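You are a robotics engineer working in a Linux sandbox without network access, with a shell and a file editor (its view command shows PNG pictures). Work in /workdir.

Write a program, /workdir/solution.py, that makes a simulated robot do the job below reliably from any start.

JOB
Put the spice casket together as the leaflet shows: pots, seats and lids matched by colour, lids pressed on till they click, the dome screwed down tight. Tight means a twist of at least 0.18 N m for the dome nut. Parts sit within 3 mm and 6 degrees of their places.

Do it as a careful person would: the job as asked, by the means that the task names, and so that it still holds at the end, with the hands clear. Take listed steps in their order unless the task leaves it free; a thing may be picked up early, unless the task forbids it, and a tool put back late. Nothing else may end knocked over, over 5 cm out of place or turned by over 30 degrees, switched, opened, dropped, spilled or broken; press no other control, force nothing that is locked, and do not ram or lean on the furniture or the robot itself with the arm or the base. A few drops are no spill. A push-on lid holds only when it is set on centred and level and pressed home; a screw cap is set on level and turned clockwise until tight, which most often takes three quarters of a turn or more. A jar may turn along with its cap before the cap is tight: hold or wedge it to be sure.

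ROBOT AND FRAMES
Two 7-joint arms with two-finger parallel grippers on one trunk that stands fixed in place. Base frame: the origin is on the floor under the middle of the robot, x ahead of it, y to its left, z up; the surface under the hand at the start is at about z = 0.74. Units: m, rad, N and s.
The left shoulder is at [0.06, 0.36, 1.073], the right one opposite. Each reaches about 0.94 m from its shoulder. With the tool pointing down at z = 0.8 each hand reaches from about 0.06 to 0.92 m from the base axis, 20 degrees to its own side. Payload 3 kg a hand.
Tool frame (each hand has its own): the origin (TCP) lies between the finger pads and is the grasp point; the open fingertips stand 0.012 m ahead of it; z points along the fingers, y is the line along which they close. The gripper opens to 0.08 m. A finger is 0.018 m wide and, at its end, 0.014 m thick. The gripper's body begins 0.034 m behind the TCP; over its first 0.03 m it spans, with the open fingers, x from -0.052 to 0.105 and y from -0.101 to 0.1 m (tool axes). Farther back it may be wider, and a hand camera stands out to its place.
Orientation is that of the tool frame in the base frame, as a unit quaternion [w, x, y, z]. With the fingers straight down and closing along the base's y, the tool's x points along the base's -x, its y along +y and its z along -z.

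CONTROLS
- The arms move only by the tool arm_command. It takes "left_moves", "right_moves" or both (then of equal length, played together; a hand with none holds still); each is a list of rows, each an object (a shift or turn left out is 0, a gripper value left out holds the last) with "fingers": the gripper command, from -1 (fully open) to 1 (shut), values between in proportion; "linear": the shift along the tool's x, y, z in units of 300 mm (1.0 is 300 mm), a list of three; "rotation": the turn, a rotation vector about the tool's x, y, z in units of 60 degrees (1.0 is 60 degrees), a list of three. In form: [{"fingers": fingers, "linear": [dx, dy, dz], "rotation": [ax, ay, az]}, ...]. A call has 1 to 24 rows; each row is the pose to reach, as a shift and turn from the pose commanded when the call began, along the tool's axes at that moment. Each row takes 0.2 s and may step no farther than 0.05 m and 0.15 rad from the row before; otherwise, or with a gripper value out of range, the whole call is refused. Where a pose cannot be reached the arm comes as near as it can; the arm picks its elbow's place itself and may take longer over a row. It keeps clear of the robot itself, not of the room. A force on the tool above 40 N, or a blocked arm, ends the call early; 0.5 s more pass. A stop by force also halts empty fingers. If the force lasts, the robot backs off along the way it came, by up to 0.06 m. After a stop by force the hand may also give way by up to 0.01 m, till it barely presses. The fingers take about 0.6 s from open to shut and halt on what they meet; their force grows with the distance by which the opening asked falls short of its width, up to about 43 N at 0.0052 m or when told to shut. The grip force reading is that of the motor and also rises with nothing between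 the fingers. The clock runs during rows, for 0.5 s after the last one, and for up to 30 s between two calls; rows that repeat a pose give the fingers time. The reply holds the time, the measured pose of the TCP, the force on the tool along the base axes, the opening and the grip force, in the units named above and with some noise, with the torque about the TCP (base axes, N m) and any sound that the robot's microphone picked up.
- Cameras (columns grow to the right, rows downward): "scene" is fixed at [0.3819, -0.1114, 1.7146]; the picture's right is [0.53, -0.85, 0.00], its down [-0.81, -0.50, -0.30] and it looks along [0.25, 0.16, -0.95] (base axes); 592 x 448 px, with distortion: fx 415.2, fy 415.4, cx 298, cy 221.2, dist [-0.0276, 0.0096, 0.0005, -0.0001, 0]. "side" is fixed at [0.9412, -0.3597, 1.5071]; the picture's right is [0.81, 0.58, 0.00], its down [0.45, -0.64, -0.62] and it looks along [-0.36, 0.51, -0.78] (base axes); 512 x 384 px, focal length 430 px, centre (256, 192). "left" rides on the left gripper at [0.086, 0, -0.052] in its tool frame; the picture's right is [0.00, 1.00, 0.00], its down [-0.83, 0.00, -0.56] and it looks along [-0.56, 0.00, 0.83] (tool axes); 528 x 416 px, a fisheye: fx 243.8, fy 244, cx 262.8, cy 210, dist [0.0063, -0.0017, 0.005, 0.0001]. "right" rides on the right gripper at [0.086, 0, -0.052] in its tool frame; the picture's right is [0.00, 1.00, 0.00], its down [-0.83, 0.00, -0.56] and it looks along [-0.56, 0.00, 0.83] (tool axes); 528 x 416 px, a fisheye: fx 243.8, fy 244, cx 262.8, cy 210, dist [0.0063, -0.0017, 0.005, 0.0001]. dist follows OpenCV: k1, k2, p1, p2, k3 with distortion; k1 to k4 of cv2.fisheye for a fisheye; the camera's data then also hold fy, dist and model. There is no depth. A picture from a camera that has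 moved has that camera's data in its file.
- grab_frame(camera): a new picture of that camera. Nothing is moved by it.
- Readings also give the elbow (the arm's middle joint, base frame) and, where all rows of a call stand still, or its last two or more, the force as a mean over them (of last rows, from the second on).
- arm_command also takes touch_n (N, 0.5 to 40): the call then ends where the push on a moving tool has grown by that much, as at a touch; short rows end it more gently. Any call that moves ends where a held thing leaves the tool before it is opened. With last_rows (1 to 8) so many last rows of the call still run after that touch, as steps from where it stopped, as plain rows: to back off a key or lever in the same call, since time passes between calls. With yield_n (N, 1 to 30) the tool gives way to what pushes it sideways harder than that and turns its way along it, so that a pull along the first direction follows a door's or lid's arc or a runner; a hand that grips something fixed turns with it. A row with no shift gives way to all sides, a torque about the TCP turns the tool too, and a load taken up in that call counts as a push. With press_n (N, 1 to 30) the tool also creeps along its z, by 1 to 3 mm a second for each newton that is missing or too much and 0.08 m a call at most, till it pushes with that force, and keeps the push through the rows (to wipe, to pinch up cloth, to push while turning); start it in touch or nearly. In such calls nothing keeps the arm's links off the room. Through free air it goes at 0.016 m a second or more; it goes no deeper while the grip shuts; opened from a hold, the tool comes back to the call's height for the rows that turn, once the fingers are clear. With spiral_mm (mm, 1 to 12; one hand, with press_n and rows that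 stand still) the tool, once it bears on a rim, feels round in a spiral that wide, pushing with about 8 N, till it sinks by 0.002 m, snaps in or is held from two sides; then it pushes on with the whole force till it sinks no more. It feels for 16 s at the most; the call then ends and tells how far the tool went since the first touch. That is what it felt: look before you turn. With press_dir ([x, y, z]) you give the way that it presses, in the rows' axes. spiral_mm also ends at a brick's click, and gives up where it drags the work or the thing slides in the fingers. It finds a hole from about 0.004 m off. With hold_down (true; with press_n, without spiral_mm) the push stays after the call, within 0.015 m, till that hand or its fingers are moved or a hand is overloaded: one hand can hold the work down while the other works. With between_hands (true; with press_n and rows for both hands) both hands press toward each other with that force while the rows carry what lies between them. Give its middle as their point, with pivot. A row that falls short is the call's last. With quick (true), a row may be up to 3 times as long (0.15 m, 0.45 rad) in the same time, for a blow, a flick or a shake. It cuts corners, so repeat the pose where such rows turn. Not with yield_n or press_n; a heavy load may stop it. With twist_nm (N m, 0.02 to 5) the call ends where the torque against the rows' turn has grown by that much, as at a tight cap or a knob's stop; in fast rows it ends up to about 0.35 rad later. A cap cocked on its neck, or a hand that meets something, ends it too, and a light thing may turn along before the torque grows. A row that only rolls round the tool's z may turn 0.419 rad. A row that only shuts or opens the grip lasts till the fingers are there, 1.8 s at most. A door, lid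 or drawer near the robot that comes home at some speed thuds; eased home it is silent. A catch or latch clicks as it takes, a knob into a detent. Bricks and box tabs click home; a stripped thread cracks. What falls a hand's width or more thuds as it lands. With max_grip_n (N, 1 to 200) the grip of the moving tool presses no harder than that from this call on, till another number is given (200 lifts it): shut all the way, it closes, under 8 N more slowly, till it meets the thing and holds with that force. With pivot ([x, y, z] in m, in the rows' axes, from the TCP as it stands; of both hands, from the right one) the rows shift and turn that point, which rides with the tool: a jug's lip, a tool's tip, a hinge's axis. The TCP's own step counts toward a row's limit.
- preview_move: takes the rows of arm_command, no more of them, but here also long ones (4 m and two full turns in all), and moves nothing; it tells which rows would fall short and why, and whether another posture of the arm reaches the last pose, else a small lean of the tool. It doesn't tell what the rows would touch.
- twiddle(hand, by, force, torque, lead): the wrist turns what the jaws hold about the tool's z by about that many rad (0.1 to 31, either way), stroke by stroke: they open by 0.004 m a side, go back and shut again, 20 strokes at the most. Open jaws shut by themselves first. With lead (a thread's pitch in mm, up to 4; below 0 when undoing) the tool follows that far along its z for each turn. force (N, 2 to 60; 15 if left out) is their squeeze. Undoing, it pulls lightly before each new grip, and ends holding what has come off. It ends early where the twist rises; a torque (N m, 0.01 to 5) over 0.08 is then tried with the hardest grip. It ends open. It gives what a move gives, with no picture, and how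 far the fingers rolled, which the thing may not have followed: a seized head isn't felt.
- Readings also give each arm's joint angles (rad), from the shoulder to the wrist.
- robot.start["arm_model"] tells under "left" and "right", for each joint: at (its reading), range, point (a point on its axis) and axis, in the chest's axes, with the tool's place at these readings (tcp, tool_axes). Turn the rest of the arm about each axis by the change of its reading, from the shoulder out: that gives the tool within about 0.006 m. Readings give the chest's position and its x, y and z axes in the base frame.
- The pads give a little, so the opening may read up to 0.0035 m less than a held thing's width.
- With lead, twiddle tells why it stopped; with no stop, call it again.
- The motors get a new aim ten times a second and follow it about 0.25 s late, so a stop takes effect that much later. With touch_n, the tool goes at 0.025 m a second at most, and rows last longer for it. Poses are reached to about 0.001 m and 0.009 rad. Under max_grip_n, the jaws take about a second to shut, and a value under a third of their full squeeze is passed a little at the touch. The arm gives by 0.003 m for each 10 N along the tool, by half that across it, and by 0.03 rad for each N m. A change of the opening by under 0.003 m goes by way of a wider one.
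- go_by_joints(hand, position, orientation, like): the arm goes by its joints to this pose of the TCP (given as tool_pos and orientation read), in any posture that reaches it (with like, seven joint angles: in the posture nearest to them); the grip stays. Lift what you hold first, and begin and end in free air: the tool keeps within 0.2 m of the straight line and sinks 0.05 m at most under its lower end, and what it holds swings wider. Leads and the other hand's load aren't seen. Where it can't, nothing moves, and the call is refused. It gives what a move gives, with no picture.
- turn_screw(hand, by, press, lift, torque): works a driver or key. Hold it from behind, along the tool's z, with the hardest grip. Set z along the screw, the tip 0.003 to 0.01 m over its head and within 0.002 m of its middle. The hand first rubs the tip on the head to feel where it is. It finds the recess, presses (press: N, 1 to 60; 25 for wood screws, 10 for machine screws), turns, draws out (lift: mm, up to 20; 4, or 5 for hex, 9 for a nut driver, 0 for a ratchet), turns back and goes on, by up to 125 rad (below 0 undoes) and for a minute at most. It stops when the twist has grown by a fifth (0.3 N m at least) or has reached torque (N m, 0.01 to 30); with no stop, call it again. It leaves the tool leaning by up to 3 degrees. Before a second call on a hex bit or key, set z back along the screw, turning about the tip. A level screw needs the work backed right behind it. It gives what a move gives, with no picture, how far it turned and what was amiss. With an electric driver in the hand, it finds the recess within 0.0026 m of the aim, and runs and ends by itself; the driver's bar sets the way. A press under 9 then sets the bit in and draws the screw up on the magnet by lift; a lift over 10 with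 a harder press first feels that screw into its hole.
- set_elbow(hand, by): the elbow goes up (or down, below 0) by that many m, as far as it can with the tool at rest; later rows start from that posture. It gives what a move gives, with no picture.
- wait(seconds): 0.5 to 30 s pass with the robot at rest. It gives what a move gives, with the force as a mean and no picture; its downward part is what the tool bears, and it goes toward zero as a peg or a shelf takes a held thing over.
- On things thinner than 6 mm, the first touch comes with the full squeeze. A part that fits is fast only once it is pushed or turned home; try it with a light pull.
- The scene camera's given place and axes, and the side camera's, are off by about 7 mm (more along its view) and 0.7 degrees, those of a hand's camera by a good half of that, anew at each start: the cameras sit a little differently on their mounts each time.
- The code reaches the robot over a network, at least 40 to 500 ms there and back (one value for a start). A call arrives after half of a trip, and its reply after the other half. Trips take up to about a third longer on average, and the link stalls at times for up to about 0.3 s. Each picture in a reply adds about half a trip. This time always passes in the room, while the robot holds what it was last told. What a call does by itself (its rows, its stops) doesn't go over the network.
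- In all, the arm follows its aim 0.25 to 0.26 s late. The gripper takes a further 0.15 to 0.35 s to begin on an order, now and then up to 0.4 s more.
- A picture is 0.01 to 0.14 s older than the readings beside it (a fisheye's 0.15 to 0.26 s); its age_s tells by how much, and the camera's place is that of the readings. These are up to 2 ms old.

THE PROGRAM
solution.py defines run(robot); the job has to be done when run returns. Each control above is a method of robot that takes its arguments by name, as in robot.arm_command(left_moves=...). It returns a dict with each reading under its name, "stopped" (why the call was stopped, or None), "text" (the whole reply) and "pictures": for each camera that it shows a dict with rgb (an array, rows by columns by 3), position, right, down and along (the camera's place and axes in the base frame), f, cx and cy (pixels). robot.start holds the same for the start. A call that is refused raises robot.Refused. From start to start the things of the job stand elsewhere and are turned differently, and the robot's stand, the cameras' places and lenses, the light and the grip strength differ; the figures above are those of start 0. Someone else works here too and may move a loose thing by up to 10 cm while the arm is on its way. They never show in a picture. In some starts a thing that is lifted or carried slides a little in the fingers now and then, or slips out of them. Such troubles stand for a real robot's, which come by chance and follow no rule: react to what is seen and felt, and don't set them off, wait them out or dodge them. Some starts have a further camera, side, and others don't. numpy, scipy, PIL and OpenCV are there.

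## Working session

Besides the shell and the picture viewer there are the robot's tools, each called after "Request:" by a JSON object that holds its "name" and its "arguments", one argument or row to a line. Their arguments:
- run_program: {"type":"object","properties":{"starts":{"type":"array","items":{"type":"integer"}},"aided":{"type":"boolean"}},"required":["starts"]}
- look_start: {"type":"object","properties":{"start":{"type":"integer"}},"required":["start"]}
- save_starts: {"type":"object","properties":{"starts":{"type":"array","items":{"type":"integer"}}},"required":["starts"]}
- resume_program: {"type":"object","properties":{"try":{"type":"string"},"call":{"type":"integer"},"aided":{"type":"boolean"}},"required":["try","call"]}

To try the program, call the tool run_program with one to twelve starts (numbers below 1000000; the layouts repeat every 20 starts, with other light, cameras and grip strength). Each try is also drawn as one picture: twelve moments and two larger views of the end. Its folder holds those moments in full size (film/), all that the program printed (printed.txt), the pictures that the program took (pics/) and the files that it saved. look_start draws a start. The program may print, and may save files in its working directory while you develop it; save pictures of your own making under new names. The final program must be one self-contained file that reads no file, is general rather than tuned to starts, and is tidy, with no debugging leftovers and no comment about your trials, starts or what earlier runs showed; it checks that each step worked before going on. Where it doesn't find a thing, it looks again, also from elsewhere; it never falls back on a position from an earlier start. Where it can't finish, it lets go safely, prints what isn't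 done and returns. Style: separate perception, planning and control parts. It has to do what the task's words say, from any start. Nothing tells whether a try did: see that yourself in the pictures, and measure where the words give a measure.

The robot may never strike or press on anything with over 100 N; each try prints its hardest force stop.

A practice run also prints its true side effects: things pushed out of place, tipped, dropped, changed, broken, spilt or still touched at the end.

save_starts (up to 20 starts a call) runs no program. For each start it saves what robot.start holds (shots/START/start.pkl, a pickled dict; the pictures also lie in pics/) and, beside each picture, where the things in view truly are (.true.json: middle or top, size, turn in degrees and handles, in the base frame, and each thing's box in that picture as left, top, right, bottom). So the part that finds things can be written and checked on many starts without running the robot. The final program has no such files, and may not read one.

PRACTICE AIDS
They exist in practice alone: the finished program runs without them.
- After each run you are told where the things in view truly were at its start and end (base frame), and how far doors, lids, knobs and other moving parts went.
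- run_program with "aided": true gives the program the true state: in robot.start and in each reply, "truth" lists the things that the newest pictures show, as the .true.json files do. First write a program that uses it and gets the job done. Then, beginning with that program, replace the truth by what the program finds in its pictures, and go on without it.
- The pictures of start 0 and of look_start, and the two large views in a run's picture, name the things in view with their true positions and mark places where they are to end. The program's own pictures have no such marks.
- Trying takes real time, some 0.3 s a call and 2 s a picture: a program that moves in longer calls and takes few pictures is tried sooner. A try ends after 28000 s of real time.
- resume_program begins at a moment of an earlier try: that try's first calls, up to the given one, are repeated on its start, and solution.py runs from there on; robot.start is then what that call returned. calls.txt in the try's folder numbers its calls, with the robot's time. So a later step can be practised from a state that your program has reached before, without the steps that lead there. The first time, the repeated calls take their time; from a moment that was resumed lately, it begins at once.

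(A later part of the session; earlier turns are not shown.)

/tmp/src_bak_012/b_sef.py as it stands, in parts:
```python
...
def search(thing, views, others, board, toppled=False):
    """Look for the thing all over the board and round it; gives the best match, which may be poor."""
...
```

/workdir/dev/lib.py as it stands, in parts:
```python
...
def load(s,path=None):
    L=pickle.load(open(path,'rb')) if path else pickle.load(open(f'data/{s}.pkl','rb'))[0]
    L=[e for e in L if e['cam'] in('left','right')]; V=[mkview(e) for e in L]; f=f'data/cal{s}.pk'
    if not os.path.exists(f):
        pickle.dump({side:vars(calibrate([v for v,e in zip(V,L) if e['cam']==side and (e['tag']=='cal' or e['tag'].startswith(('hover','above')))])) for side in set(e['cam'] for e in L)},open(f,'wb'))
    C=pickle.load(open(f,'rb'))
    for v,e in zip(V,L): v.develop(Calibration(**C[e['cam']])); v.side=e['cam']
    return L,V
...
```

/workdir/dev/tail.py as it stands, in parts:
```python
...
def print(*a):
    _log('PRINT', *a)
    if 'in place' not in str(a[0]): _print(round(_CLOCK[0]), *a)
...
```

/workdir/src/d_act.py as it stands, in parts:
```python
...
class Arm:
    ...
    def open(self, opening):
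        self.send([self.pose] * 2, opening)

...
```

```bash
cd /workdir && cat src/b_seg.py src/b_sef.py
```

```text
# ---------------------------------------------------------------- what is where

FOUND = 0.5     # the support from which a fit counts as a sighting
SURE = 0.65     # the support from which no better match is looked for


def right_way_round(pot, views):
    """A pot has the same outline from both ends; only at the open one does a rim stand out from the inside."""
    rings = np.multiply.outer([0.0155, 0.0165, 0.0195, 0.0205], heading(np.arange(0, 2 * np.pi, np.pi / 24)))
    evidence = 0
    for view in views:
        sight = view.place - pot.middle
        facing = unit(sight) @ pot.axis
        pixels = view.project(pot.point(rings + UP * pot.height * (facing > 0)))
        shown = view.shows(pixels).all(0)
        if abs(facing) > 0.4 and np.linalg.norm(sight) < 0.3 and shown.mean() > 0.5:
            level = np.log(view.along(view.rgb, pixels).mean(-1) + 10)[:, shown]
            contrast = np.median(np.abs(level[2:].max(0) - level[:2].mean(0)))
            evidence += np.sign(facing) * np.clip(np.log(contrast / 0.075 + 1e-6), -1, 1)
    before = pot.mouth @ pot.axis
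    pot = pot.centred(pot.middle, pot.axes * ([1, 1, 1] if evidence + before >= 0 else [1, -1, -1]))
    pot.mouth = pot.axis * max(abs(before), abs(evidence) + 0.3)
    return pot


def in_plain_view(thing, views, others):
    points = thing.surface(thing.radius / 2)
    for view in views:
        distance = np.linalg.norm(points - view.place, axis=1)
        unhidden = cast(others, view.place, unit(points - view.place))[0] > distance
        if distance.mean() < 0.3 and (unhidden & view.shows(view.project(points))).mean() > 0.8:
            return True
    return False


class Scene:
    """All that is known about the table."""

    def __init__(self, board):
        self.board = board
        self.loose = {}                     # the dish and the loose parts whose places are known
        self.last_dish = None               # the dish as last seen, even when it is missing
        self.fitted = []                    # the names of the parts that are in the casket
        self.held = None                    # the part in the hand, as last seen
        self.clutter = np.zeros((0, 3))

    def home_of(self, name):
        dish = self.loose["dish"]
        return Thing(name, dish.point(home_offset(name)), dish.axes)

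    def shape(self, name, without=None):
        """A loose thing where it was last seen; the dish comes with all that is fitted into it."""
        thing = copy.copy(self.loose.get(name) or Thing(name))
        if name == "dish":
            thing.pieces = pieces_of("dish", "") + [Thing(part).pieces[0].shifted(home_offset(part))
                                                    for part in self.fitted if part != without]
            thing.covered = "dome" in self.fitted
        return thing

    def others(self, name):
        known = [self.shape(other, without=name) for other in self.loose if other != name]
        return known + ([self.held] if self.held and self.held.name != name else [])

    def missing(self):
        return [name for name in PARTS if name not in [*self.loose, *self.fitted, self.held and self.held.name]]

    def due(self):
        """The parts that are left of the first step that is not done."""
        return next(filter(None, ([name for name in step if name not in self.fitted] for step in STEPS)), [])

    def over_dish(self, thing):
        """Whether a part lies in or on the dish."""
        dish = self.loose.get("dish")
        return bool(dish) and thing.kind != "dish" and np.hypot(*(thing.middle - dish.foot)[:2]) < dish.radius

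    def at_home(self, thing):
        """Whether a part sits in its place in the casket, though perhaps not yet pressed or screwed home."""
        if not self.over_dish(thing):
            return False
        offset = thing.foot - self.home_of(thing.name).foot
        return thing.tilt < 0.1 and np.hypot(*offset[:2]) < 0.0028 and offset[2] < 0.004 + 0.006 * (thing.kind == "nut")

    def measure(self, thing, views):
        """Fit the thing afresh; it is taken to stand level, or in its place, unless the pictures say otherwise."""
        others = self.others(thing.name)
        free = fit(thing, views, others)
        start = free if free.support > FOUND else thing
        if self.over_dish(start):
            level = self.regard_fitted(thing.name, views)
        else:
            spot = np.r_[start.middle[:2], TABLE + BOARD_THICKNESS * (self.board.depth(start.middle) > -thing.radius / 2)]
            ways = attitudes(thing, toppled=True) if thing.kind == "nut" else [start.upright(spot).axes]
            level = max((fit(thing.resting(spot, axes), views, others, STANDING) for axes in ways),
                        key=lambda match: match.support - 0.04 * (match.tilt > 0.1))
        margin = 0.2 if thing.kind == "nut" else 0.1 if free.tilt < 0.3 else 0.03
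        best = level if level.support > free.support - margin else free
        return right_way_round(best, views) if thing.kind == "pot" else best

    def observe(self, views, closely=None):
        """Check each known thing in new pictures, measure the one named `closely`, and look for the missing."""
        self.last_dish = self.loose.get("dish", self.last_dish)
        for name in list(self.loose):
            thing, others = self.shape(name), self.others(name)
            if name == closely:
                self.loose[name] = self.measure(thing, views)
                unmoved = apart(self.loose[name], thing) < 0.003
                gone = self.loose[name].support < (0.7 * FOUND if unmoved else FOUND)
            else:
                gone = (in_plain_view(thing, views, others)
                        and fit(thing, views, others, FREE / 5, searches=(6, 3, 2.5)).support < 0.6 * FOUND)
            if gone:
                del self.loose[name]
        wanted = self.missing()
        for thorough in (False, True):
            for name in wanted:
                self._search(name, views[-1:] if closely else views, thorough)

    def _credible(self, thing, views):
        """Whether a match was seen from near enough and does not reach down into the table, the board or the dish."""
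        points = thing.surface(0.01)
        floor = self.loose["dish"].foot[2] + SEAT_FLOOR if self.over_dish(thing) else self.board.floor(points)
        distance = np.linalg.norm(best_views(thing, views, 1)[0].place - thing.middle)
        return distance < 0.45 and np.quantile(points[:, 2] - floor, 0.1) > -0.006

    def _search(self, name, views, thorough):
        """Look for a thing standing on the floor or, if thorough, in any attitude and in the dish as well."""
        thing, others = self.shape(name), self.others(name)
        so_far = thing.support if name in self.loose else 0
        if so_far > SURE:
            return
        matches = search_floor(thing, views, others, self.board, toppled=thorough)
        if thorough and "dish" in self.loose:
            if name in self.due():
                matches.append(self.regard_fitted(name, best_views(self.home_of(name), views, 4)))
            if thing.colour:
                matches += search_dish(thing, views, others, self.shape("dish"))
        for match in sorted(matches, key=lambda match: -match.support):
            if match.support > max(FOUND, so_far + 0.1) and self._credible(match, views):
                if name == "dome" and self.last_dish and apart(match, self.last_dish) < match.radius:
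                    self.loose.setdefault("dish", self.last_dish)      # it is hidden, not gone
                found = self.measure(match, best_views(match, views, 6))
                if found.support > 0.9 * FOUND and self._credible(found, views):
                    self.loose[name] = found
                    beside = np.linalg.norm((self.clutter - found.middle)[:, :2], axis=1) > found.radius + 0.005
                    self.clutter = self.clutter[beside]
                    return

    def unfit(self, name):
        """Count a part of the casket as loose again, where it is."""
        self.fitted.remove(name)
        self.loose[name] = self.home_of(name)

    def regard_grip(self, view, grip):
        """The grip as a picture shows it. The part can have slid or swung; changes of a millimetre are noise."""
        pose, others = view.tool_pose, self.others(grip.name)
        held = pose.carrying(grip)
        plumb = Pose(pose.place, swing(pose.axes[:, 2], -UP) @ pose.axes)
        seen = fit(held, [view], others, NUT_IN_HAND if held.kind == "nut" else IN_HAND, plumb, (12, 7, 4, 2.5, 2.5))
        change = np.linalg.norm(seen.point([[0, 0, 0], UP * seen.height]) - held.point([[0, 0, 0], UP * held.height]), axis=1)
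        share = ramp(change.max(), 0.0015, 0.0035) * (seen.support > 0.6 * FOUND)
        self.held = seen.at(held.foot + share * (seen.foot - held.foot), turn(share * rotvec(seen.axes @ held.axes.T)) @ held.axes)
        return pose.grip_on(self.held)

    def regard_fitted(self, name, views):
        """A part of the casket as the pictures show it, starting from where it belongs."""
        home, heights = self.home_of(name), [0.0]
        if name == "nut":       # its outline is much like that of the dome's collar, but it hides the post's tip
            tip = self.loose["dish"].point(UP * POST_TOP)
            heights = [0.0, 0.004, 0.008] if votes(views, tip)[BRASS] > 0.5 else []
        found = [fit(home.at(home.foot + UP * height), views, self.others(name), IN_PLACE, searches=(4, 2.5, 2.5))
                 for height in heights]
        return max(found, key=lambda thing: thing.support, default=home)

    def in_place(self, name, views):
        seen = self.regard_fitted(name, views)
        return seen.support > 0.6 * FOUND and self.at_home(seen)

    def obstacles(self, without=None):
        """Points on everything that the hand has to keep off."""
        edge = self.board.surroundings(0, 0.004).reshape(-1, 3)
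        edge = edge[self.board.depth(edge) < 0.004] * [1, 1, 0] + UP * (TABLE + BOARD_THICKNESS)
        return np.vstack([self.clutter, edge] + [self.shape(name).surface() for name in self.loose if name != without])


# ---------------------------------------------------------------- finding things

def votes(views, points):
    """How much the pictures agree that each point shows each material."""
    total, count = 0, 1e-3
    for view in views:
        pixels = view.project(points)
        weight = (view.shows(pixels) / ((points - view.place) ** 2).sum(-1))[..., None].astype(np.float32)
        total, count = total + weight * view.materials(pixels), count + weight
    return total / count


@dataclass
class Board:
    centre: np.ndarray
    axes: np.ndarray
    half: np.ndarray

    def depth(self, points):
        """How far inside the board's edge the points lie, seen from above; below 0 outside."""
        return (self.half - np.abs((points - self.centre) @ self.axes)[..., :2]).min(-1)

    def floor(self, points):
        return TABLE + BOARD_THICKNESS * (self.depth(points) > 0)

    def on_floor(self, points):
        return points + UP * (self.floor(points) - points[..., 2])[..., None]

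    def surroundings(self, margin, step):
        """A grid of points on the board and on the table round it."""
        return self.on_floor(self.centre + level_grid(-self.half - margin, self.half + margin, step) @ self.axes.T)


def find_board(views):
    grid = level_grid((0.25, -0.7), (1.1, 0.8), 0.003) + UP * (TABLE + BOARD_THICKNESS)
    blue = ndimage.binary_opening(votes(views, grid)[..., BOARD] > 0.4, iterations=3)
    patches, count = ndimage.label(blue)
    sizes = np.bincount(patches.ravel(), minlength=2)[1:]
    if sizes.max() * 0.003 ** 2 < 0.05:
        return None
    centre, size, degrees = cv2.minAreaRect(grid[patches == sizes.argmax() + 1][:, :2].astype(np.float32))
    return Board(np.r_[centre, TABLE], turn(UP * np.radians(degrees)), np.array(size) / 2 + BOARD_RIM)


def signs_of(thing):
    """What gives a thing away from afar: (material, its height, how widely it is spread)."""
    if thing.kind == "dome" or thing.covered:
        return [(BRASS, 0.080 + DOME_HOME * thing.covered, 0.009), (GREY, 0.040, 0.040)]
    if thing.kind == "dish":
        return [(material, 0.010, 0.040) for material in [BRASS, *COLOURS.values()]]
    materials = [BRASS] if thing.kind == "nut" else [BRASS, COLOURS[thing.colour]]
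    return [(material, thing.height / 2, 0.6 * thing.radius) for material in materials]


def likely_spots(thing, views, others, board, count):
    step = 0.005
    grid = board.surroundings(0.26, step)
    shares = {height: votes(views, grid + UP * height) for _, height, _ in signs_of(thing)}
    vacant = np.ones(grid.shape[:2], bool)
    for other in others:
        vacant &= np.linalg.norm((grid - other.middle)[..., :2], axis=-1) > other.radius + 0.004
    score = np.prod([ndimage.gaussian_filter(shares[height][..., material] * vacant, spread / step)
                     for material, height, spread in signs_of(thing)], 0)
    bare = votes(views, grid)[..., [WOOD, BOARD]].sum(-1)
    score *= (0.02 + ndimage.gaussian_filter(np.where(vacant, bare, 0.5), 1.5 * thing.radius / step)) ** 2
    peaks = vacant & (score == ndimage.maximum_filter(score, 7)) & (score > 0.03 * score.max())
    return grid[peaks][np.argsort(-score[peaks])[:count]]


def stray_brass(views, things, board, count):
    """Places on the floor where the pictures show brass that none of these things accounts for."""
    grid = board.surroundings(0.3, 0.01)
    points, total, seen = grid + UP * 0.012, 0, 8
    for view in views:
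        telling = ~np.any([~view.open] + [view.cover(thing) for thing in things], 0)
        pixels = view.project(points)
        weight = view.pick(telling, pixels) / ((points - view.place) ** 2).sum(-1)
        total += weight * view.pick(cv2.blur(view.maps[..., BRASS] * telling, (5, 5)), pixels) / 255
        seen += weight
    score = ndimage.gaussian_filter(total / seen, 1)
    peaks = (score == ndimage.maximum_filter(score, 9)) & (score > 0.1)
    return grid[peaks][np.argsort(-score[peaks])[:count]]


def spots_in_dish(thing, views, dish, count):
    """Places in and over the dish where the thing's paint shows and nothing known accounts for it."""
    step, paint = 0.005, COLOURS[thing.colour]
    grid = dish.foot + level_grid((-0.09, -0.09), (0.091, 0.091), step)[:, :, None] + np.outer(np.arange(2, 17), UP * step)
    total, seen = 0, 1
    for view in views:
        pixels, sight = view.project(grid), grid - view.place
        depth, material = (a.reshape(grid.shape[:3]) for a in cast([dish], view.place, unit(sight).reshape(-1, 3)))
        telling = view.shows(pixels) & (depth > np.linalg.norm(sight, axis=-1)) & (material != paint)
        total, seen = total + telling * view.materials(pixels)[..., paint], seen + telling
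    score = ndimage.gaussian_filter((total / seen) ** 2, 0.4 * thing.radius / step, mode="constant")
    peaks = (score == ndimage.maximum_filter(score, 5)) & (score > 0.1 * score.max())
    return grid[peaks][np.argsort(-score[peaks])[:count]]


def likeness(thing, view, others, shifts):
    """How well the picture shows the thing's patches of material, for each of these shifts of it."""
    points, material = patches(thing, view, others)
    pixels = view.project(points + shifts[:, None])
    maps, shown = view.materials(pixels), view.shows(pixels)
    own = [m for m in np.unique(material) if m >= 0]
    beside = 1 - (maps[..., own].max(-1, initial=0) + maps[..., COLOURS.get(thing.colour, BRASS)]) / 2
    value = np.where(material < 0, beside, maps[:, np.arange(len(material)), material])
    return sum(((value * shown)[:, material == m].sum(1) + 0.6) / (shown[:, material == m].sum(1) + 2)
               for m in np.unique(material)) / max(len(np.unique(material)), 1) + np.zeros(len(shifts))


def tilted(degrees):
    """Attitudes that lean by each of these angles, in ten directions where that makes a difference."""
    return [turn(heading(way) * np.radians(tilt))
            for tilt in degrees for way in (np.arange(0, 2 * np.pi, np.pi / 5) if tilt % 180 else [0.0])]


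def attitudes(thing, toppled):
    """The ways in which a thing may stand or lie on the floor."""
    if thing.kind == "dish" and not thing.covered:
        return [turn(UP * yaw) for yaw in np.arange(0, 2 * np.pi, np.pi / 8)]
    if not toppled or thing.kind == "dish":
        return [np.eye(3)]
    return tilted({"dome": (0, 11, 24), "pot": (0, 30, 90, 180), "lid": (0, 30, 140), "nut": (0, 90, 138)}[thing.kind])


def best_views(thing, views, count):
    """The nearest pictures that show the thing."""
    points = thing.surface(thing.radius)
    worth = [view.shows(view.project(points)).mean() ** 2 / np.linalg.norm(view.place - thing.middle) for view in views]
    return [views[i] for i in np.argsort(worth)[::-1][:count]]


def best_matches(guesses, shifts, views, others, count):
    """Shift each guess to where it looks likeliest, and fit the best few. The matches may be poor."""
    scored = []
    for guess in guesses:
        score = np.mean([likeness(guess, view, others, shifts) for view in best_views(guess, views, 4)], 0)
        scored.append((score.max(), guess.at(guess.foot + shifts[score.argmax()])))
    return [fit(guess, best_views(guess, views, 6), others, searches=(7, 7, 4, 2.5, 2.5))
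            for _, guess in sorted(scored, key=lambda pair: -pair[0])[:count]]


def search_floor(thing, views, others, board, toppled):
    """Look for the thing all over the board and round it."""
    reach = min(thing.radius, 0.024)
    shifts = level_grid((-reach, -reach), (reach + 1e-6, reach + 1e-6), reach / 6).reshape(-1, 3)
    spots = likely_spots(thing, views, others, board, 2 if thing.kind == "dish" else 5)
    if toppled and thing.radius < 0.03:      # its paint may be out of sight
        spots = np.r_[spots, stray_brass(views, others, board, 2)]
    guesses = [thing.resting(spot, axes) for spot in spots for axes in attitudes(thing, toppled)]
    return best_matches(guesses, shifts, views, others, 4 if toppled else 2)


def search_dish(thing, views, others, dish):
    """Look for a pot or a lid that has fallen into the dish."""
    shifts = (level_grid((-0.015, -0.015), (0.016, 0.016), 0.005)[:, :, None] + np.outer(np.arange(-2, 3), UP * 0.005))
    guesses = [thing.centred(spot, axes) for spot in spots_in_dish(thing, views, dish, 2)
               for axes in tilted((0, 30, 60, 90) if thing.kind == "pot" else (0, 30, 60, 90, 130))]
    return best_matches(guesses, shifts.reshape(-1, 3), views, others, 6)


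def find_clutter(views, things, board):
    """Points on whatever else stands about: the space through which no picture shows the floor."""
    step = 0.007
    grid = board.surroundings(0.26, step)
    sights = []
    for view in views:
        bare = cv2.blur(view.maps[..., WOOD] + view.maps[..., BOARD], (3, 3)) > 130
        free_to = np.where(bare, 9, 0).astype(np.float32)
        for thing in things:
            behind = np.linalg.norm(thing.middle - view.place) + np.hypot(thing.radius, thing.height / 2) + 0.005
            free_to = np.maximum(free_to, view.cover(thing) * np.float32(behind))
        sights.append(free_to * view.open)
    heights = np.arange(0.012, 0.11, step)
    solid = np.zeros((*grid.shape[:2], len(heights)), bool)
    standing = np.ones(grid.shape[:2], bool)
    for k, height in enumerate(heights):
        points = grid[standing] + UP * height
        seen_through = sum(view.pick(free_to, view.project(points)) > np.linalg.norm(points - view.place, axis=1)
                           for view, free_to in zip(views, sights))
        standing[standing] = seen_through < 2
        solid[..., k] = standing
    skin = solid & ~ndimage.binary_erosion(np.pad(solid, ((1, 1), (1, 1), (1, 0)), "edge"))[1:-1, 1:-1, 1:]
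    i, j, k = np.nonzero(skin)
    return grid[i, j] + UP * heights[k, None]
```

```bash
cd /workdir && cat src/b_see.py; ls runs | tail -40; cat dev/sub.py
```

```text
# ======================================================================================
# Perception
# ======================================================================================

class View:
    """One picture of a hand's fisheye camera, with its pose and its maps of materials."""

    def __init__(self, picture, tool_pose, opening):
        self.rgb = np.asarray(picture["rgb"])
        u, _, vt = np.linalg.svd(np.column_stack([picture["right"], picture["down"], picture["along"]]))
        self.given_place, self.given_axes = np.array(picture["position"], float), u @ vt
        self.place, self.axes = self.given_place, self.given_axes
        self.focal = np.array([picture["f"], picture.get("fy", picture["f"])])
        self.centre = np.array([picture["cx"], picture["cy"]])
        self.bend = np.r_[np.asarray(picture["dist"], float)[3::-1], 1.0]
        self.given_pose = self.tool_pose = tool_pose
        self.opening = opening
        self.open = self._open_pixels()
        self.maps = None

    def develop(self, calibration):
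        """Correct the camera's pose and sort the pixels into materials."""
        self.place = self.given_place + self.given_axes @ calibration.mount[:3]
        self.axes = self.given_axes @ turn(calibration.mount[3:])
        self.place, self.tool_pose = self.place - UP * calibration.rise, self.given_pose.raised(-calibration.rise)
        self.open = self._open_pixels()
        self.maps = material_maps(self.rgb, calibration.board_rgb)
        return self

    def _image_radius(self, angle):
        return angle * np.polyval(self.bend, angle * angle)

    def project(self, points):
        q = (points - self.place) @ self.axes
        r = np.hypot(q[..., 0], q[..., 1]) + 1e-12
        scale = self._image_radius(np.minimum(np.arctan2(r, q[..., 2]), 1.6)) / r
        return q[..., :2] * scale[..., None] * self.focal + self.centre

    def camera_rays(self, pixels):
        m = (pixels - self.centre) / self.focal
        r = np.hypot(m[..., 0], m[..., 1]) + 1e-12
        angle = r
        for _ in range(6):
            angle = angle * r / self._image_radius(angle)
        return np.concatenate([m * (np.sin(angle) / r)[..., None], np.cos(angle)[..., None]], -1)

    def _open_pixels(self):
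        """The pixels that show the room: inside the lens's circle and not covered by the hand."""
        mask = np.zeros(self.rgb.shape[:2], np.uint8)
        cv2.circle(mask, tuple(int(c) for c in self.centre), int(1.1 * self.focal[0]), 1, -1)
        mask[:3] = mask[-3:] = mask[:, :3] = mask[:, -3:] = 0
        place, axes = self.tool_pose
        lattice = np.stack(np.meshgrid(*[np.linspace(0, 1, 4)] * 3), -1).reshape(-1, 3)
        palm = [((-0.021, y, -0.07), (0.023, y + 0.026, -0.033)) for y in np.arange(-0.104, 0.1, 0.026)]
        for lo, hi in np.r_[finger_boxes(self.opening), palm]:
            pixels = self.project(place + (lo + lattice * (hi - lo)) @ axes.T)
            cv2.fillConvexPoly(mask, cv2.convexHull(pixels.round().astype(np.int32)), 0)
        return cv2.erode(mask, np.ones((5, 5), np.uint8)) > 0

    @staticmethod
    def pick(image, pixels):
        """An image's values at the pixels nearest to these places."""
        return image[np.clip(pixels[..., 1] + 0.5, 0, image.shape[0] - 1).astype(int),
                     np.clip(pixels[..., 0] + 0.5, 0, image.shape[1] - 1).astype(int)]

    def cover(self, thing):
        """The pixels of a thing's outline, filled and a little widened."""
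        mask = np.zeros(self.open.shape, np.uint8)
        cv2.fillConvexPoly(mask, cv2.convexHull(self.project(thing.surface(0.01)).round().astype(np.int32)), 1)
        return cv2.dilate(mask, np.ones((7, 7), np.uint8)) > 0

    def shows(self, pixels):
        return self.pick(self.open, pixels)

    def materials(self, pixels):
        """How much each pixel looks like each material, from 0 to 1."""
        return self.pick(self.maps, pixels) / np.float32(255)

    @staticmethod
    def along(image, pixels):
        """An image's values at a two-dimensional array of places between the pixels."""
        pixels = pixels.astype(np.float32)
        return cv2.remap(image, pixels[..., 0], pixels[..., 1], cv2.INTER_LINEAR).astype(np.float32)


def material_maps(rgb, board_rgb):
    """Sort pixels by hue and saturation; the blue board's colour stands for the light and the camera."""
    level = np.log(rgb / board_rgb + 0.1).astype(np.float32)
    redness, blueness = level[..., 0] - level[..., 1] - 0.155, level[..., 2] - level[..., 1] + 0.19
    light = level.mean(-1)
    hue, saturation = np.degrees(np.arctan2(blueness, redness)), np.hypot(redness, blueness)

    def near(red, blue, inner, outer):
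        return ramp(np.hypot(redness - red, blueness - blue), outer, inner)

    def vivid(middle, spread, weak, strong):
        return ramp(np.abs((hue - middle + 180) % 360 - 180), spread + 12, spread - 12) * ramp(saturation, weak, strong)

    maps = {WOOD: near(0.175, -0.24, 0.06, 0.12) * ramp(light, -0.55, -0.35),
            BOARD: near(-0.155, 0.19, 0.06, 0.13) * ramp(light, -0.8, -0.55),
            BRASS: vivid(-72, 36, 0.36, 0.62),
            RED: vivid(3, 38, 0.25, 0.7),
            GREEN: vivid(-145, 38, 0.15, 0.55),
            BLUE: vivid(125, 50, 0.29, 0.55),
            WHITE: near(0, 0, 0.07, 0.2) * ramp(light, -0.5, -0.15),
            GREY: near(0.03, -0.05, 0.1, 0.22),
            MIRROR: np.zeros_like(light)}
    return (255 * np.stack([maps[m] for m in sorted(maps)], -1)).astype(np.uint8)


def board_colour(views):
    """The board's colour in this camera: of the two commonest tints, wood and board, the bluer one."""
    pixels = np.vstack([v.rgb[v.open][::5] for v in views]).astype(float)
    level = np.log(pixels + 8)
    tint = level[:, [0, 2]] - level[:, [1]]
    edges = np.arange(-1, 1.001, 0.01)
    counts = ndimage.gaussian_filter(np.histogram2d(*tint.T, bins=(edges, edges))[0], 2.5)
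    with_wood = counts * np.roll(counts, (-33, 43), (0, 1))
    peak = edges[list(np.unravel_index(with_wood.argmax(), counts.shape))]
    return np.median(pixels[np.linalg.norm(tint - peak, axis=1) < 0.06], 0)


# ---------------------------------------------------------------- camera mount from the pictures

def keypoints(view):
    grey = cv2.createCLAHE(2.0, (4, 4)).apply(cv2.cvtColor(view.rgb, cv2.COLOR_RGB2GRAY))
    sift = cv2.SIFT_create(1500, contrastThreshold=0.015, enable_precise_upscale=True)
    points, words = sift.detectAndCompute(grey, view.open.astype(np.uint8))
    return view.camera_rays(np.array([k.pt for k in points])), np.sqrt(words / (words.sum(1, keepdims=True) + 1e-6))


def match_features(views):
    """For each feature that two pictures share: the pictures' numbers and its ray in each camera."""
    found = [keypoints(v) for v in views]
    matches = []
    for i, (rays_i, words_i) in enumerate(found):
        for j, (rays_j, words_j) in enumerate(found[:i]):
            likeness = words_i @ words_j.T
            best = likeness.argmax(1)
            distance = np.sqrt(np.maximum(2 - 2 * np.partition(likeness, -2, axis=1)[:, -2:], 0))
            sure = (distance[:, 1] < 0.82 * distance[:, 0]) & (likeness.argmax(0)[best] == np.arange(len(best)))
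            matches.append((np.full(sure.sum(), i), np.full(sure.sum(), j), rays_i[sure], rays_j[best[sure]]))
    return [np.concatenate(column) for column in zip(*matches)]


@dataclass
class Calibration:
    mount: np.ndarray       # the camera's shift and turn on its mount, in its own axes
    rise: float             # how much higher than TABLE this arm finds the table
    board_rgb: np.ndarray


def calibrate(views):
    """Find the mount that makes rays to the same features meet; each picture gets a little slack."""
    i, j, rays_i, rays_j = match_features(views)
    given_axes, given_places = np.array([v.given_axes for v in views]), np.array([v.given_place for v in views])
    stiffness = np.r_[np.full(6, 0.01), np.tile(np.repeat([1.5e-4, 3e-4], 3), len(views))] ** -2.0
    unknown, each = np.zeros(len(stiffness)), np.arange(len(i))
    for gate in (20, 12, 8, 5, 3, 2, 1.5, 1.2, 1, 1, 1):
        errors = unknown[:6] + unknown[6:].reshape(-1, 6)
        axes = given_axes @ turn(errors[:, 3:])
        places = given_places + np.einsum("nij,nj->ni", given_axes, errors[:, :3])
        a, b = np.einsum("nij,nj->ni", axes[i], rays_i), np.einsum("nij,nj->ni", axes[j], rays_j)
        base, normal, cosine = places[j] - places[i], np.cross(a, b), (a * b).sum(1)
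        to_pixels = views[0].focal[0] / np.sqrt((np.cross(a, base) ** 2 + np.cross(b, base) ** 2).sum(1))
        miss = (normal * base).sum(1) * to_pixels
        depth = ((base * a).sum(1) - cosine * (base * b).sum(1)) / (1 - cosine ** 2 + 1e-9)
        points = places[i] + a * depth[:, None]
        good = (np.abs(miss) < gate) & (depth > 0.08) & (depth < 1) & (points[:, 2] > TABLE - 0.15)
        slope = np.zeros((len(i), len(views), 2, 3))
        slope[each, i] = np.stack([-normal, np.cross(a, np.cross(b, base))], 1) @ axes[i]
        slope[each, j] = np.stack([normal, np.cross(b, np.cross(base, a))], 1) @ axes[j]
        slope = np.c_[slope.sum(1).reshape(-1, 6), slope.reshape(len(i), -1)] * to_pixels[:, None]
        weight = good / (1 + (3 * miss / gate) ** 2) / 0.4 ** 2
        unknown -= np.linalg.solve((slope.T * weight) @ slope + np.diag(stiffness),
                                   (slope.T * weight) @ miss + stiffness * unknown)
    heights = np.sort(points[good & (cosine < 0.97), 2])
    crowd = np.searchsorted(heights, heights + 0.003) - np.arange(len(heights))
    table = np.median(heights[crowd.argmax():crowd.argmax() + crowd.max()])
    return Calibration(unknown[:6], table - TABLE, board_colour(views))


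# ---------------------------------------------------------------- fitting a shape to the pictures

def cast(things, origin, rays):
    """The distance to the first surface that each ray meets, and its material (-1 for none)."""
    depth, material = np.full(len(rays), np.inf), np.full(len(rays), -1)
    for thing in things:
        local_origin, local_rays = (origin - thing.foot) @ thing.axes, rays @ thing.axes
        for piece in thing.pieces:
            to_middle = piece.middle - local_origin
            near = np.flatnonzero((local_rays @ to_middle) ** 2 > to_middle @ to_middle - 1.01 * piece.extent ** 2)
            if not len(near):
                continue
            (x, y, z), (dx, dy, dz) = local_origin - piece.offset, local_rays[near].T[:, :, None]
            dr, dh = np.diff(piece.r), np.diff(piece.z)
            # Along a segment, at the fraction s, the ray's point lies at (px + s qx, py + s qy).
            t0, t1 = (piece.z[:-1] - z) / (dz + 1e-12), dh / (dz + 1e-12)
            px, py, qx, qy = x + t0 * dx, y + t0 * dy, t1 * dx, t1 * dy
            a, b = qx * qx + qy * qy - dr * dr, px * qx + py * qy - piece.r[:-1] * dr
            with np.errstate(invalid="ignore", divide="ignore"):
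                root = np.sqrt(b * b - a * (px * px + py * py - piece.r[:-1] ** 2))
                s = np.stack([(-b - root) / a, (-b + root) / a])
            t = t0 + s * t1
            t = np.where((s >= 0) & (s <= 1) & (t > 0), t, np.inf).min(0)
            segment, first = t.argmin(1), t.min(1)
            closer = first < depth[near]
            depth[near[closer]], material[near[closer]] = first[closer], piece.material[segment[closer]]
    return depth, material


def contour_points(thing, eye, spacing):
    """Points and tangents on the thing's circles and on its silhouette lines as seen from `eye`."""
    points, tangents = [], []
    for piece in thing.pieces:
        for r, z in zip(piece.r, piece.z):
            count = min(int(2 * np.pi * r / spacing), 60)
            ring = heading(np.linspace(0, 2 * np.pi, count, endpoint=False) + 0.1)
            points.append(piece.offset + r * ring + z * UP)
            tangents.append(ring[:, [1, 0, 2]] * [-1, 1, 0])
        local_eye = (eye - thing.foot) @ thing.axes - piece.offset
        for r, z, dr, dz in zip(piece.r, piece.z, np.diff(piece.r), np.diff(piece.z)):
            cosine = (r + dr / dz * (local_eye[2] - z)) / np.hypot(*local_eye[:2]) if dz else 1
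            count = min(int(np.hypot(dr, dz) / spacing + 0.5), 12)
            if abs(cosine) < 1 and count:
                s = (np.arange(count)[:, None] + 0.5) / count
                for side in heading(bearing(local_eye) + np.arccos(cosine) * np.array([-1, 1])):
                    points.append(piece.offset + (r + s * dr) * side + (z + s * dz) * UP)
                    tangents.append(np.tile(dr * side + dz * UP, (count, 1)))
    return thing.point(np.vstack(points)), np.vstack(tangents) @ thing.axes.T


def match_edges(thing, view, others, search):
    """Find the thing's visible borders between materials in a picture, within `search` pixels.

    Borders that the other things would show anyway are left out. Returns each border point, its normal
    (pixels per metre), how far along the normal the picture shows that border (pixels), and how clear
    it is there (0 to 1).
    """
    pixel = np.linalg.norm(thing.middle - view.place) / view.focal[0]
    points, tangents = contour_points(thing, view.place, 3.5 * pixel)
    shown = view.shows(view.project(points))
    sight = points[shown] - view.place
    distance = np.linalg.norm(sight, axis=1)
    across = unit(np.cross(sight, tangents[shown])) * distance[:, None] / view.focal[0]

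    def both_sides(things, pixels):
        rays = unit(np.vstack([sight - pixels * across, sight + pixels * across]))
        return (result.reshape(2, -1) for result in cast(things, view.place, rays))

    depth, material = both_sides([thing], 0.01)
    border = (material[0] != material[1]) & (depth.min(0) > distance - 0.002)
    sight, distance, across = sight[border], distance[border], across[border]
    (own_depth, own), (other_depth, other) = both_sides([thing], 1.4), both_sides(others, 1.4)
    material = np.where(own_depth < other_depth, own, other)
    border = ((material[0] != material[1]) & (other_depth.min(0) > distance - 0.001)
              & ((material >= 0) & (material != MIRROR)).any(0) & (material != other).any(0))
    points, across, material = view.place + sight[border], across[border], material[:, border]
    if not len(points):
        return np.zeros((0, 3)), np.zeros((0, 3)), np.zeros(0), np.zeros(0)

    offsets = np.arange(-search - 3, search + 3.25, 0.5)
    middle = view.project(points)
    lines = middle[:, None] + offsets[:, None] * (view.project(points + across) - middle)[:, None]
    maps, each = view.along(view.maps, lines) / 255, np.arange(len(points))
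    side = maps[each, :, material[1]] - maps[each, :, material[0]]
    step = (side[:, 9:-3] - side[:, 3:-9]) * view.shows(lines[:, 9:-3]) * view.shows(lines[:, 3:-9])
    best = (step * np.exp(-0.7 * (offsets[6:-6] / search) ** 2)).argmax(1)
    clarity = np.clip(step[each, best], 0, 1)

    # The border lies halfway between the colours on its two sides.
    window = best[:, None] + 6 + np.arange(-4, 5)
    colours = view.along(view.rgb, lines)[each[:, None], window]
    colours -= 0.7 * colours.mean(-1, keepdims=True)
    change = colours[:, -2:].mean(1) - colours[:, :2].mean(1)
    rise = np.maximum(np.einsum("nkc,nc->nk", np.diff(colours, axis=1), change), 1e-6) ** 2
    shift = (rise * (offsets[window[:, :-1]] + 0.25)).sum(1) / rise.sum(1)
    return points, across / (across ** 2).sum(1, keepdims=True), shift, clarity


def patches(thing, view, others):
    """Points that fill the thing's picture and a margin round it, and its material at each (-1 beside it)."""
    sight = thing.middle - view.place
    disc = level_grid((-1, -1), (1.01, 1.01), 1 / 8).reshape(-1, 3)
    disc = disc[np.linalg.norm(disc, axis=1) <= 1] * (np.hypot(thing.radius, thing.height / 2) + 0.006)
    rays = unit(sight + disc @ swing(UP, unit(sight)).T)
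    depth, material = cast([thing], view.place, rays)
    depth = np.where(material < 0, np.linalg.norm(sight), depth)
    seen = (cast(others, view.place, rays)[0] > depth) & (material != MIRROR)
    return view.place + rays[seen] * depth[seen, None], material[seen]


def wrong_colour(thing, views, others):
    """Whether the pictures clearly show another paint than the thing's own where its paint should be."""
    paint, amounts = COLOURS[thing.colour], 0
    for view in views:
        points, material = patches(thing, view, others)
        pixels = view.project(points[material == paint])
        amounts += view.materials(pixels[view.shows(pixels)]).sum(0)
    return amounts[list(COLOURS.values())].max() > 2 * amounts[paint] + 8


FREE = np.array([0.02, 0.02, 0.01, 0.4, 0.4, 0.4])
STANDING = np.array([0.02, 0.02, 1e-6, 1e-6, 1e-6, 0.4])
IN_PLACE = np.array([0.001, 0.001, 1e-6, 1e-6, 1e-6, 1e-6])
IN_HAND = np.array([0.001, 0.0003, 0.003, 0.01, 0.1, 0.01])
NUT_IN_HAND = np.array([0.001, 0.0003, 0.003, 0.01, 0.02, 0.01])


def fit(thing, views, others=(), freedom=FREE, frame=None, searches=(7, 4, 2.5, 2.5)):
    """Move the thing until its borders lie on those in the pictures.

    `freedom` says how far it may be expected to shift along and turn about the axes of `frame`:
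    a pose, or else the base's axes through the thing's middle.
    """
    others = [o for o in others if o.name != thing.name]
    moved = np.zeros(6)
    for search in searches:
        points, normals, shift, clarity = map(np.concatenate, zip(*(match_edges(thing, v, others, search)
                                                                    for v in views)))
        pivot, axes = frame or (thing.middle, np.eye(3))
        slope = np.c_[normals @ axes, np.cross(points - pivot, normals) @ axes]
        step = np.zeros(6)
        for scale in np.geomspace(search, max(0.5, search / 5), 6):
            weight = ramp(clarity, 0.15, 0.6) / (1 + ((shift - slope @ step) / scale) ** 2) ** 2
            step = np.linalg.solve((slope.T * weight) @ slope + np.diag(freedom ** -2.0),
                                   (slope.T * weight) @ shift - moved / freedom ** 2)
        moved += step
        rotation = turn(axes @ step[3:])
        thing = thing.at(pivot + axes @ step[:3] + rotation @ (thing.foot - pivot), rotation @ thing.axes)
        thing.support = np.sum((clarity > 0.3) & (np.abs(shift - slope @ step) < 1.2)) / (len(shift) + 10)
    if thing.kind == "dome":    # its grey outline is lost before a grey background
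        thing.support *= 1.25
    elif thing.colour and wrong_colour(thing, views, others):
        thing.support = 0.0
    return thing
014_start66
015_start67
015_start68
015_start69
015_start70
015_start71
015_start72
016_start73
016_start74
016_start75
016_start76
016_start77
016_start78
016_start79
016_start80
016_start81
016_start86
016_start87
016_start92
017_start74
017_start82
017_start83
017_start84
017_start85
017_start88
017_start89
017_start90
017_start91
017_start92
018_start82
018_start85
018_start88
018_start92
018_start93
018_start94
018_start95
018_start96
018_start97
018_start98
019_start95
def sub(p,*pairs):
    s=open(p).read()
    for a,b in pairs:
        assert s.count(a)==1,(p,a,s.count(a)); s=s.replace(a,b)
    open(p,'w').write(s)
def between(p,a,b):
    s=open(p).read(); i=s.index(a); return s[i:s.index(b,i)]
```

```bash
cd /workdir && grep -n "fall short" runs/019_start95/log.txt | cut -c1-330 | head -12; echo; for d in runs/01[4-8]_start*; do n=$(grep -c "fall short" $d/log.txt); m=$(grep -c "another posture" $d/log.txt); f=$(python - <<EOF
import re
mx=0
for l in open("$d/log.txt"):
    m=re.search(r" q \[(.*?)\]",l)
    if m:
        q=[float(x) for x in m.group(1).split()]
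        mx=max(mx,abs(q[0]))
print(mx)
EOF
); echo -n "$(basename $d):$n/$m/$f  "; done
```

```text
55: 523.9   #83 preview_move left hand would fall short: row 21, 22, 23, 24 (row 21: joint 3, 7 at its end (1 is at the shoulder); short by 0.004 m and 0.07 rad; another posture of the arm reaches the last pose)

014_start53:0/0/0.8  014_start62:0/0/1.3  014_start63:0/0/2.5  014_start64:0/0/1.0  014_start65:0/0/0.8  014_start66:0/0/0.9  015_start67:0/0/1.0  015_start68:0/0/2.5  015_start69:0/0/2.3  015_start70:0/0/1.0  015_start71:0/0/1.0  015_start72:29/0/0.5  016_start73:0/0/1.2  016_start74:0/0/0.8  016_start75:0/0/2.4  016_start76:0/0/1.0  016_start77:0/0/1.0  016_start78:0/0/2.6  016_start79:0/0/1.0  016_start80:0/0/1.0  016_start81:0/0/0.8  016_start86:0/0/1.0  016_start87:0/0/2.5  016_start92:0/0/0.5  017_start74:0/0/1.2  017_start82:0/0/2.6  017_start83:0/0/2.5  017_start84:0/0/2.2  017_start85:0/0/0.9  017_start88:0/0/1.1  017_start89:0/0/2.3  017_start90:0/0/0.8  017_start91:0/0/1.1  017_start92:0/0/2.5  018_start82:0/0/2.3  018_start85:0/0/2.6  018_start88:0/0/2.2  018_start92:0/0/2.5  018_start93:0/0/1.2  018_start94:0/0/1.0  018_start95:0/0/1.1  018_start96:3/3/2.1  018_start97:0/0/0.9  018_start98:0/0/2.3  
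```

```bash
cd /workdir && cat dev/lib.py | head -60; python - <<'EOF'
import pickle
s=pickle.load(open('shots/0/start.pkl','rb')) if __import__('os').path.exists('shots/0/start.pkl') else None
import glob
print(glob.glob('shots/*')[:30])
print(s['arm_model'])
print(s['left_joint angles'], s['right_joint angles'])
EOF
```

```text
import sys,pickle,glob,time,os
exec(''.join(open(f).read() for f in sorted(glob.glob('/workdir/src/[abc]*.py'))))
np.set_printoptions(suppress=True,linewidth=220,precision=2)
def qmat(q): return Rotation.from_quat([q[1],q[2],q[3],q[0]]).as_matrix()
NAMES={'casket dish':'dish','engraved dome':'dome','dome nut':'nut'}
for c in COLOURS: NAMES[c+' spice pot']=c+' pot'; NAMES[c+' pot lid']=c+' lid'
def mkview(e):
    r=e['read']; s=e['cam']; return View(e['pic'],Pose(np.array(r[s+'_tool_pos']),qmat(r[s+'_orientation'])),r[s+'_width'])
def load(s,path=None):
    L=pickle.load(open(path,'rb')) if path else pickle.load(open(f'data/{s}.pkl','rb'))[0]
    L=[e for e in L if e['cam'] in('left','right')]; V=[mkview(e) for e in L]; f=f'data/cal{s}.pk'
    if not os.path.exists(f):
        pickle.dump({side:vars(calibrate([v for v,e in zip(V,L) if e['cam']==side and (e['tag']=='cal' or e['tag'].startswith(('hover','above')))])) for side in set(e['cam'] for e in L)},open(f,'wb'))
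    C=pickle.load(open(f,'rb'))
    for v,e in zip(V,L): v.develop(Calibration(**C[e['cam']])); v.side=e['cam']
    return L,V
def truth(L):
    T={}
    for e in L[::-1]:
        for t in e['truth']:
            if t['name'] in NAMES:
                th=Thing(NAMES[t['name']]); th.foot=np.array(t['centre'])-UP*th.height/2; th.true_tilt=t['tilt']; th.true_mid=np.array(t['centre'])
                if t['tilt']<2: th.foot[2]=t['foot_top_z'][0]
                if th.kind=='dish': th.axes=turn(UP*np.radians(t['yaw']+45))
                T[th.name]=th
    return T
STARTS=sorted(int(f[5:-4]) for f in glob.glob('data/*.pkl'))
PAL=np.array([(60,120,170),(160,130,100),(0,200,255),(0,0,255),(0,200,0),(255,60,0),(255,255,255),(90,90,90),(0,0,0)],float)
def classpic(v):
    m=v.maps/255.; m[...,GREY]*=1-m[...,WHITE]; im=np.clip(m@PAL,0,255).astype(np.uint8); im[~v.open]//=3; im[~v.open,2]+=60; return im[::-1,::-1]
def overlay(th,v,others=(),size=200,k=None):
    others=[o for o in others if o.name!=th.name]
    c=v.project(th.middle); R=1.25*np.hypot(th.radius,th.height/2)/np.linalg.norm(th.middle-v.place)*244; k=k or size/2/R
    M=np.array([[-k,0,size/2+k*c[0]],[0,-k,size/2+k*c[1]]]); im=cv2.warpAffine(np.ascontiguousarray(v.rgb[...,::-1]),M,(size,size),flags=cv2.INTER_CUBIC)
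    im=np.clip(im*1.4,0,255).astype(np.uint8)
    P,N,s,cl=match_edges(th,v,others,2.5)
    for p,n,a,b in zip(P,N,s,cl):
        u=M@np.r_[v.project(p),1]; w=M@np.r_[v.project(p+n/(n@n)*a),1]
        if b>0.3: cv2.line(im,tuple((u*16).astype(int)),tuple((w*16).astype(int)),(255,0,255),1,cv2.LINE_AA,4)
        cv2.circle(im,tuple((u*16).astype(int)),14,(255,255,0) if b>0.3 else (0,0,255),-1,cv2.LINE_AA,4)
    return im
def sheet(ims,cols,out='v/a.png'):
    ims=list(ims)
    while len(ims)%cols: ims.append(ims[0]*0)
    cv2.imwrite(out,np.vstack([np.hstack(ims[i:i+cols]) for i in range(0,len(ims),cols)]))
def label(im,t):
    im=np.ascontiguousarray(im); cv2.putText(im,t,(3,14),0,0.45,(0,255,255),1); return im
def loadrun(d):
    return pickle.load(open(f'runs/{d}/log.pkl','rb')), pickle.load(open(f'runs/{d}/cal.pkl','rb'))
def getview(L,C,i):
    v=mkview(L[i]); v.develop(Calibration(**C[L[i]['cam']])); return v
def crop(v,p,R,size=200):
    c=v.project(np.array(p)); r=R/np.linalg.norm(p-v.place)*244; k=size/2/r
    M=np.array([[-k,0,size/2+k*c[0]],[0,-k,size/2+k*c[1]]]); im=cv2.warpAffine(np.ascontiguousarray(v.rgb[...,::-1]),M,(size,size),flags=cv2.INTER_CUBIC)
    return np.clip(im*1.4,0,255).astype(np.uint8)
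def things_of(e):
    o={}
    for t in e['truth']:
        if t['name'] in NAMES:
            th=Thing(NAMES[t['name']]); th.foot=np.array([*t['centre'][:2],t['foot_top_z'][0]]); th.true_tilt=t['tilt']; th.true_mid=np.array(t['centre']); th.true_yaw=t['yaw']
['shots/3', 'shots/8', 'shots/5', 'shots/17', 'shots/9', 'shots/2', 'shots/11', 'shots/13', 'shots/6', 'shots/14', 'shots/19', 'shots/7', 'shots/0', 'shots/10', 'shots/18', 'shots/15', 'shots/12', 'shots/16', 'shots/4', 'shots/1']
{'left': {'at': [0.06807, 0.14329, 0.09425, 1.98723, -0.01588, 1.01159, 0.17017], 'range': [[-2.86234, 2.86234], [-1.72788, 1.72788], [-2.86234, 2.86234], [0.10472, 3.03687], [-2.86234, 2.86234], [-0.57596, 3.12414], [-3.64774, 2.07694]], 'point': [[0.06, 0.36, 0.0], [0.06, 0.36, 0.0], [0.105, 0.3569, 0.3128], [0.1856, 0.3437, 0.301], [0.5498, 0.2825, 0.1673], [0.5498, 0.2825, 0.1673], [0.6366, 0.2677, 0.0603]], 'axis': [[0.0, 0.0, -1.0], [0.0681, 0.9977, 0.0], [-0.1425, 0.0097, -0.9898], [0.1606, 0.9869, -0.0134], [-0.8356, 0.1432, 0.5304], [0.1689, 0.9856, 0.0], [-0.0001, 0.0, 1.0]], 'slides': [False, False, False, False, False, False, False], 'tcp': [0.6366, 0.2677, -0.0397], 'tool_axes': [[-1.0, -0.0004, -0.0001], [-0.0004, 1.0, 0.0], [0.0001, 0.0, -1.0]]}, 'right': {'at': [0.17715, -0.36704, 0.13212, 2.43613, 0.05393, 1.07041, 0.27437], 'range': [[-2.86234, 2.86234], [-1.72788, 1.72788], [-2.86234, 2.86234], [0.10472, 3.03687], [-2.86234, 2.86234], [-0.57596, 3.12414], [-3.64774, 2.07694]], 'point': [[0.06, -0.36, 0.0], [0.06, -0.36, 0.0], [-0.0516, -0.38, 0.2949], [0.0216, -0.3558, 0.3243], [0.3827, -0.2495, 0.2123], [0.3827, -0.2495, 0.2123], [0.4674, -0.2256, 0.1053]], 'axis': [[0.0, 0.0, 1.0], [-0.1761, 0.9844, 0.0], [-0.3533, -0.0632, 0.9334], [-0.2957, 0.9541, -0.0473], [0.8445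, 0.2379, -0.4799], [-0.2712, 0.9625, 0.0], [-0.0002, -0.0001, -1.0]], 'slides': [False, False, False, False, False, False, False], 'tcp': [0.4674, -0.2256, 0.0053], 'tool_axes': [[-1.0, -0.0004, 0.0002], [-0.0004, 1.0, -0.0001], [-0.0002, -0.0001, -1.0]]}}
[0.068, 0.143, 0.094, 1.988, -0.016, 1.012, 0.171] [0.176, -0.367, 0.133, 2.436, 0.054, 1.07, 0.274]
```

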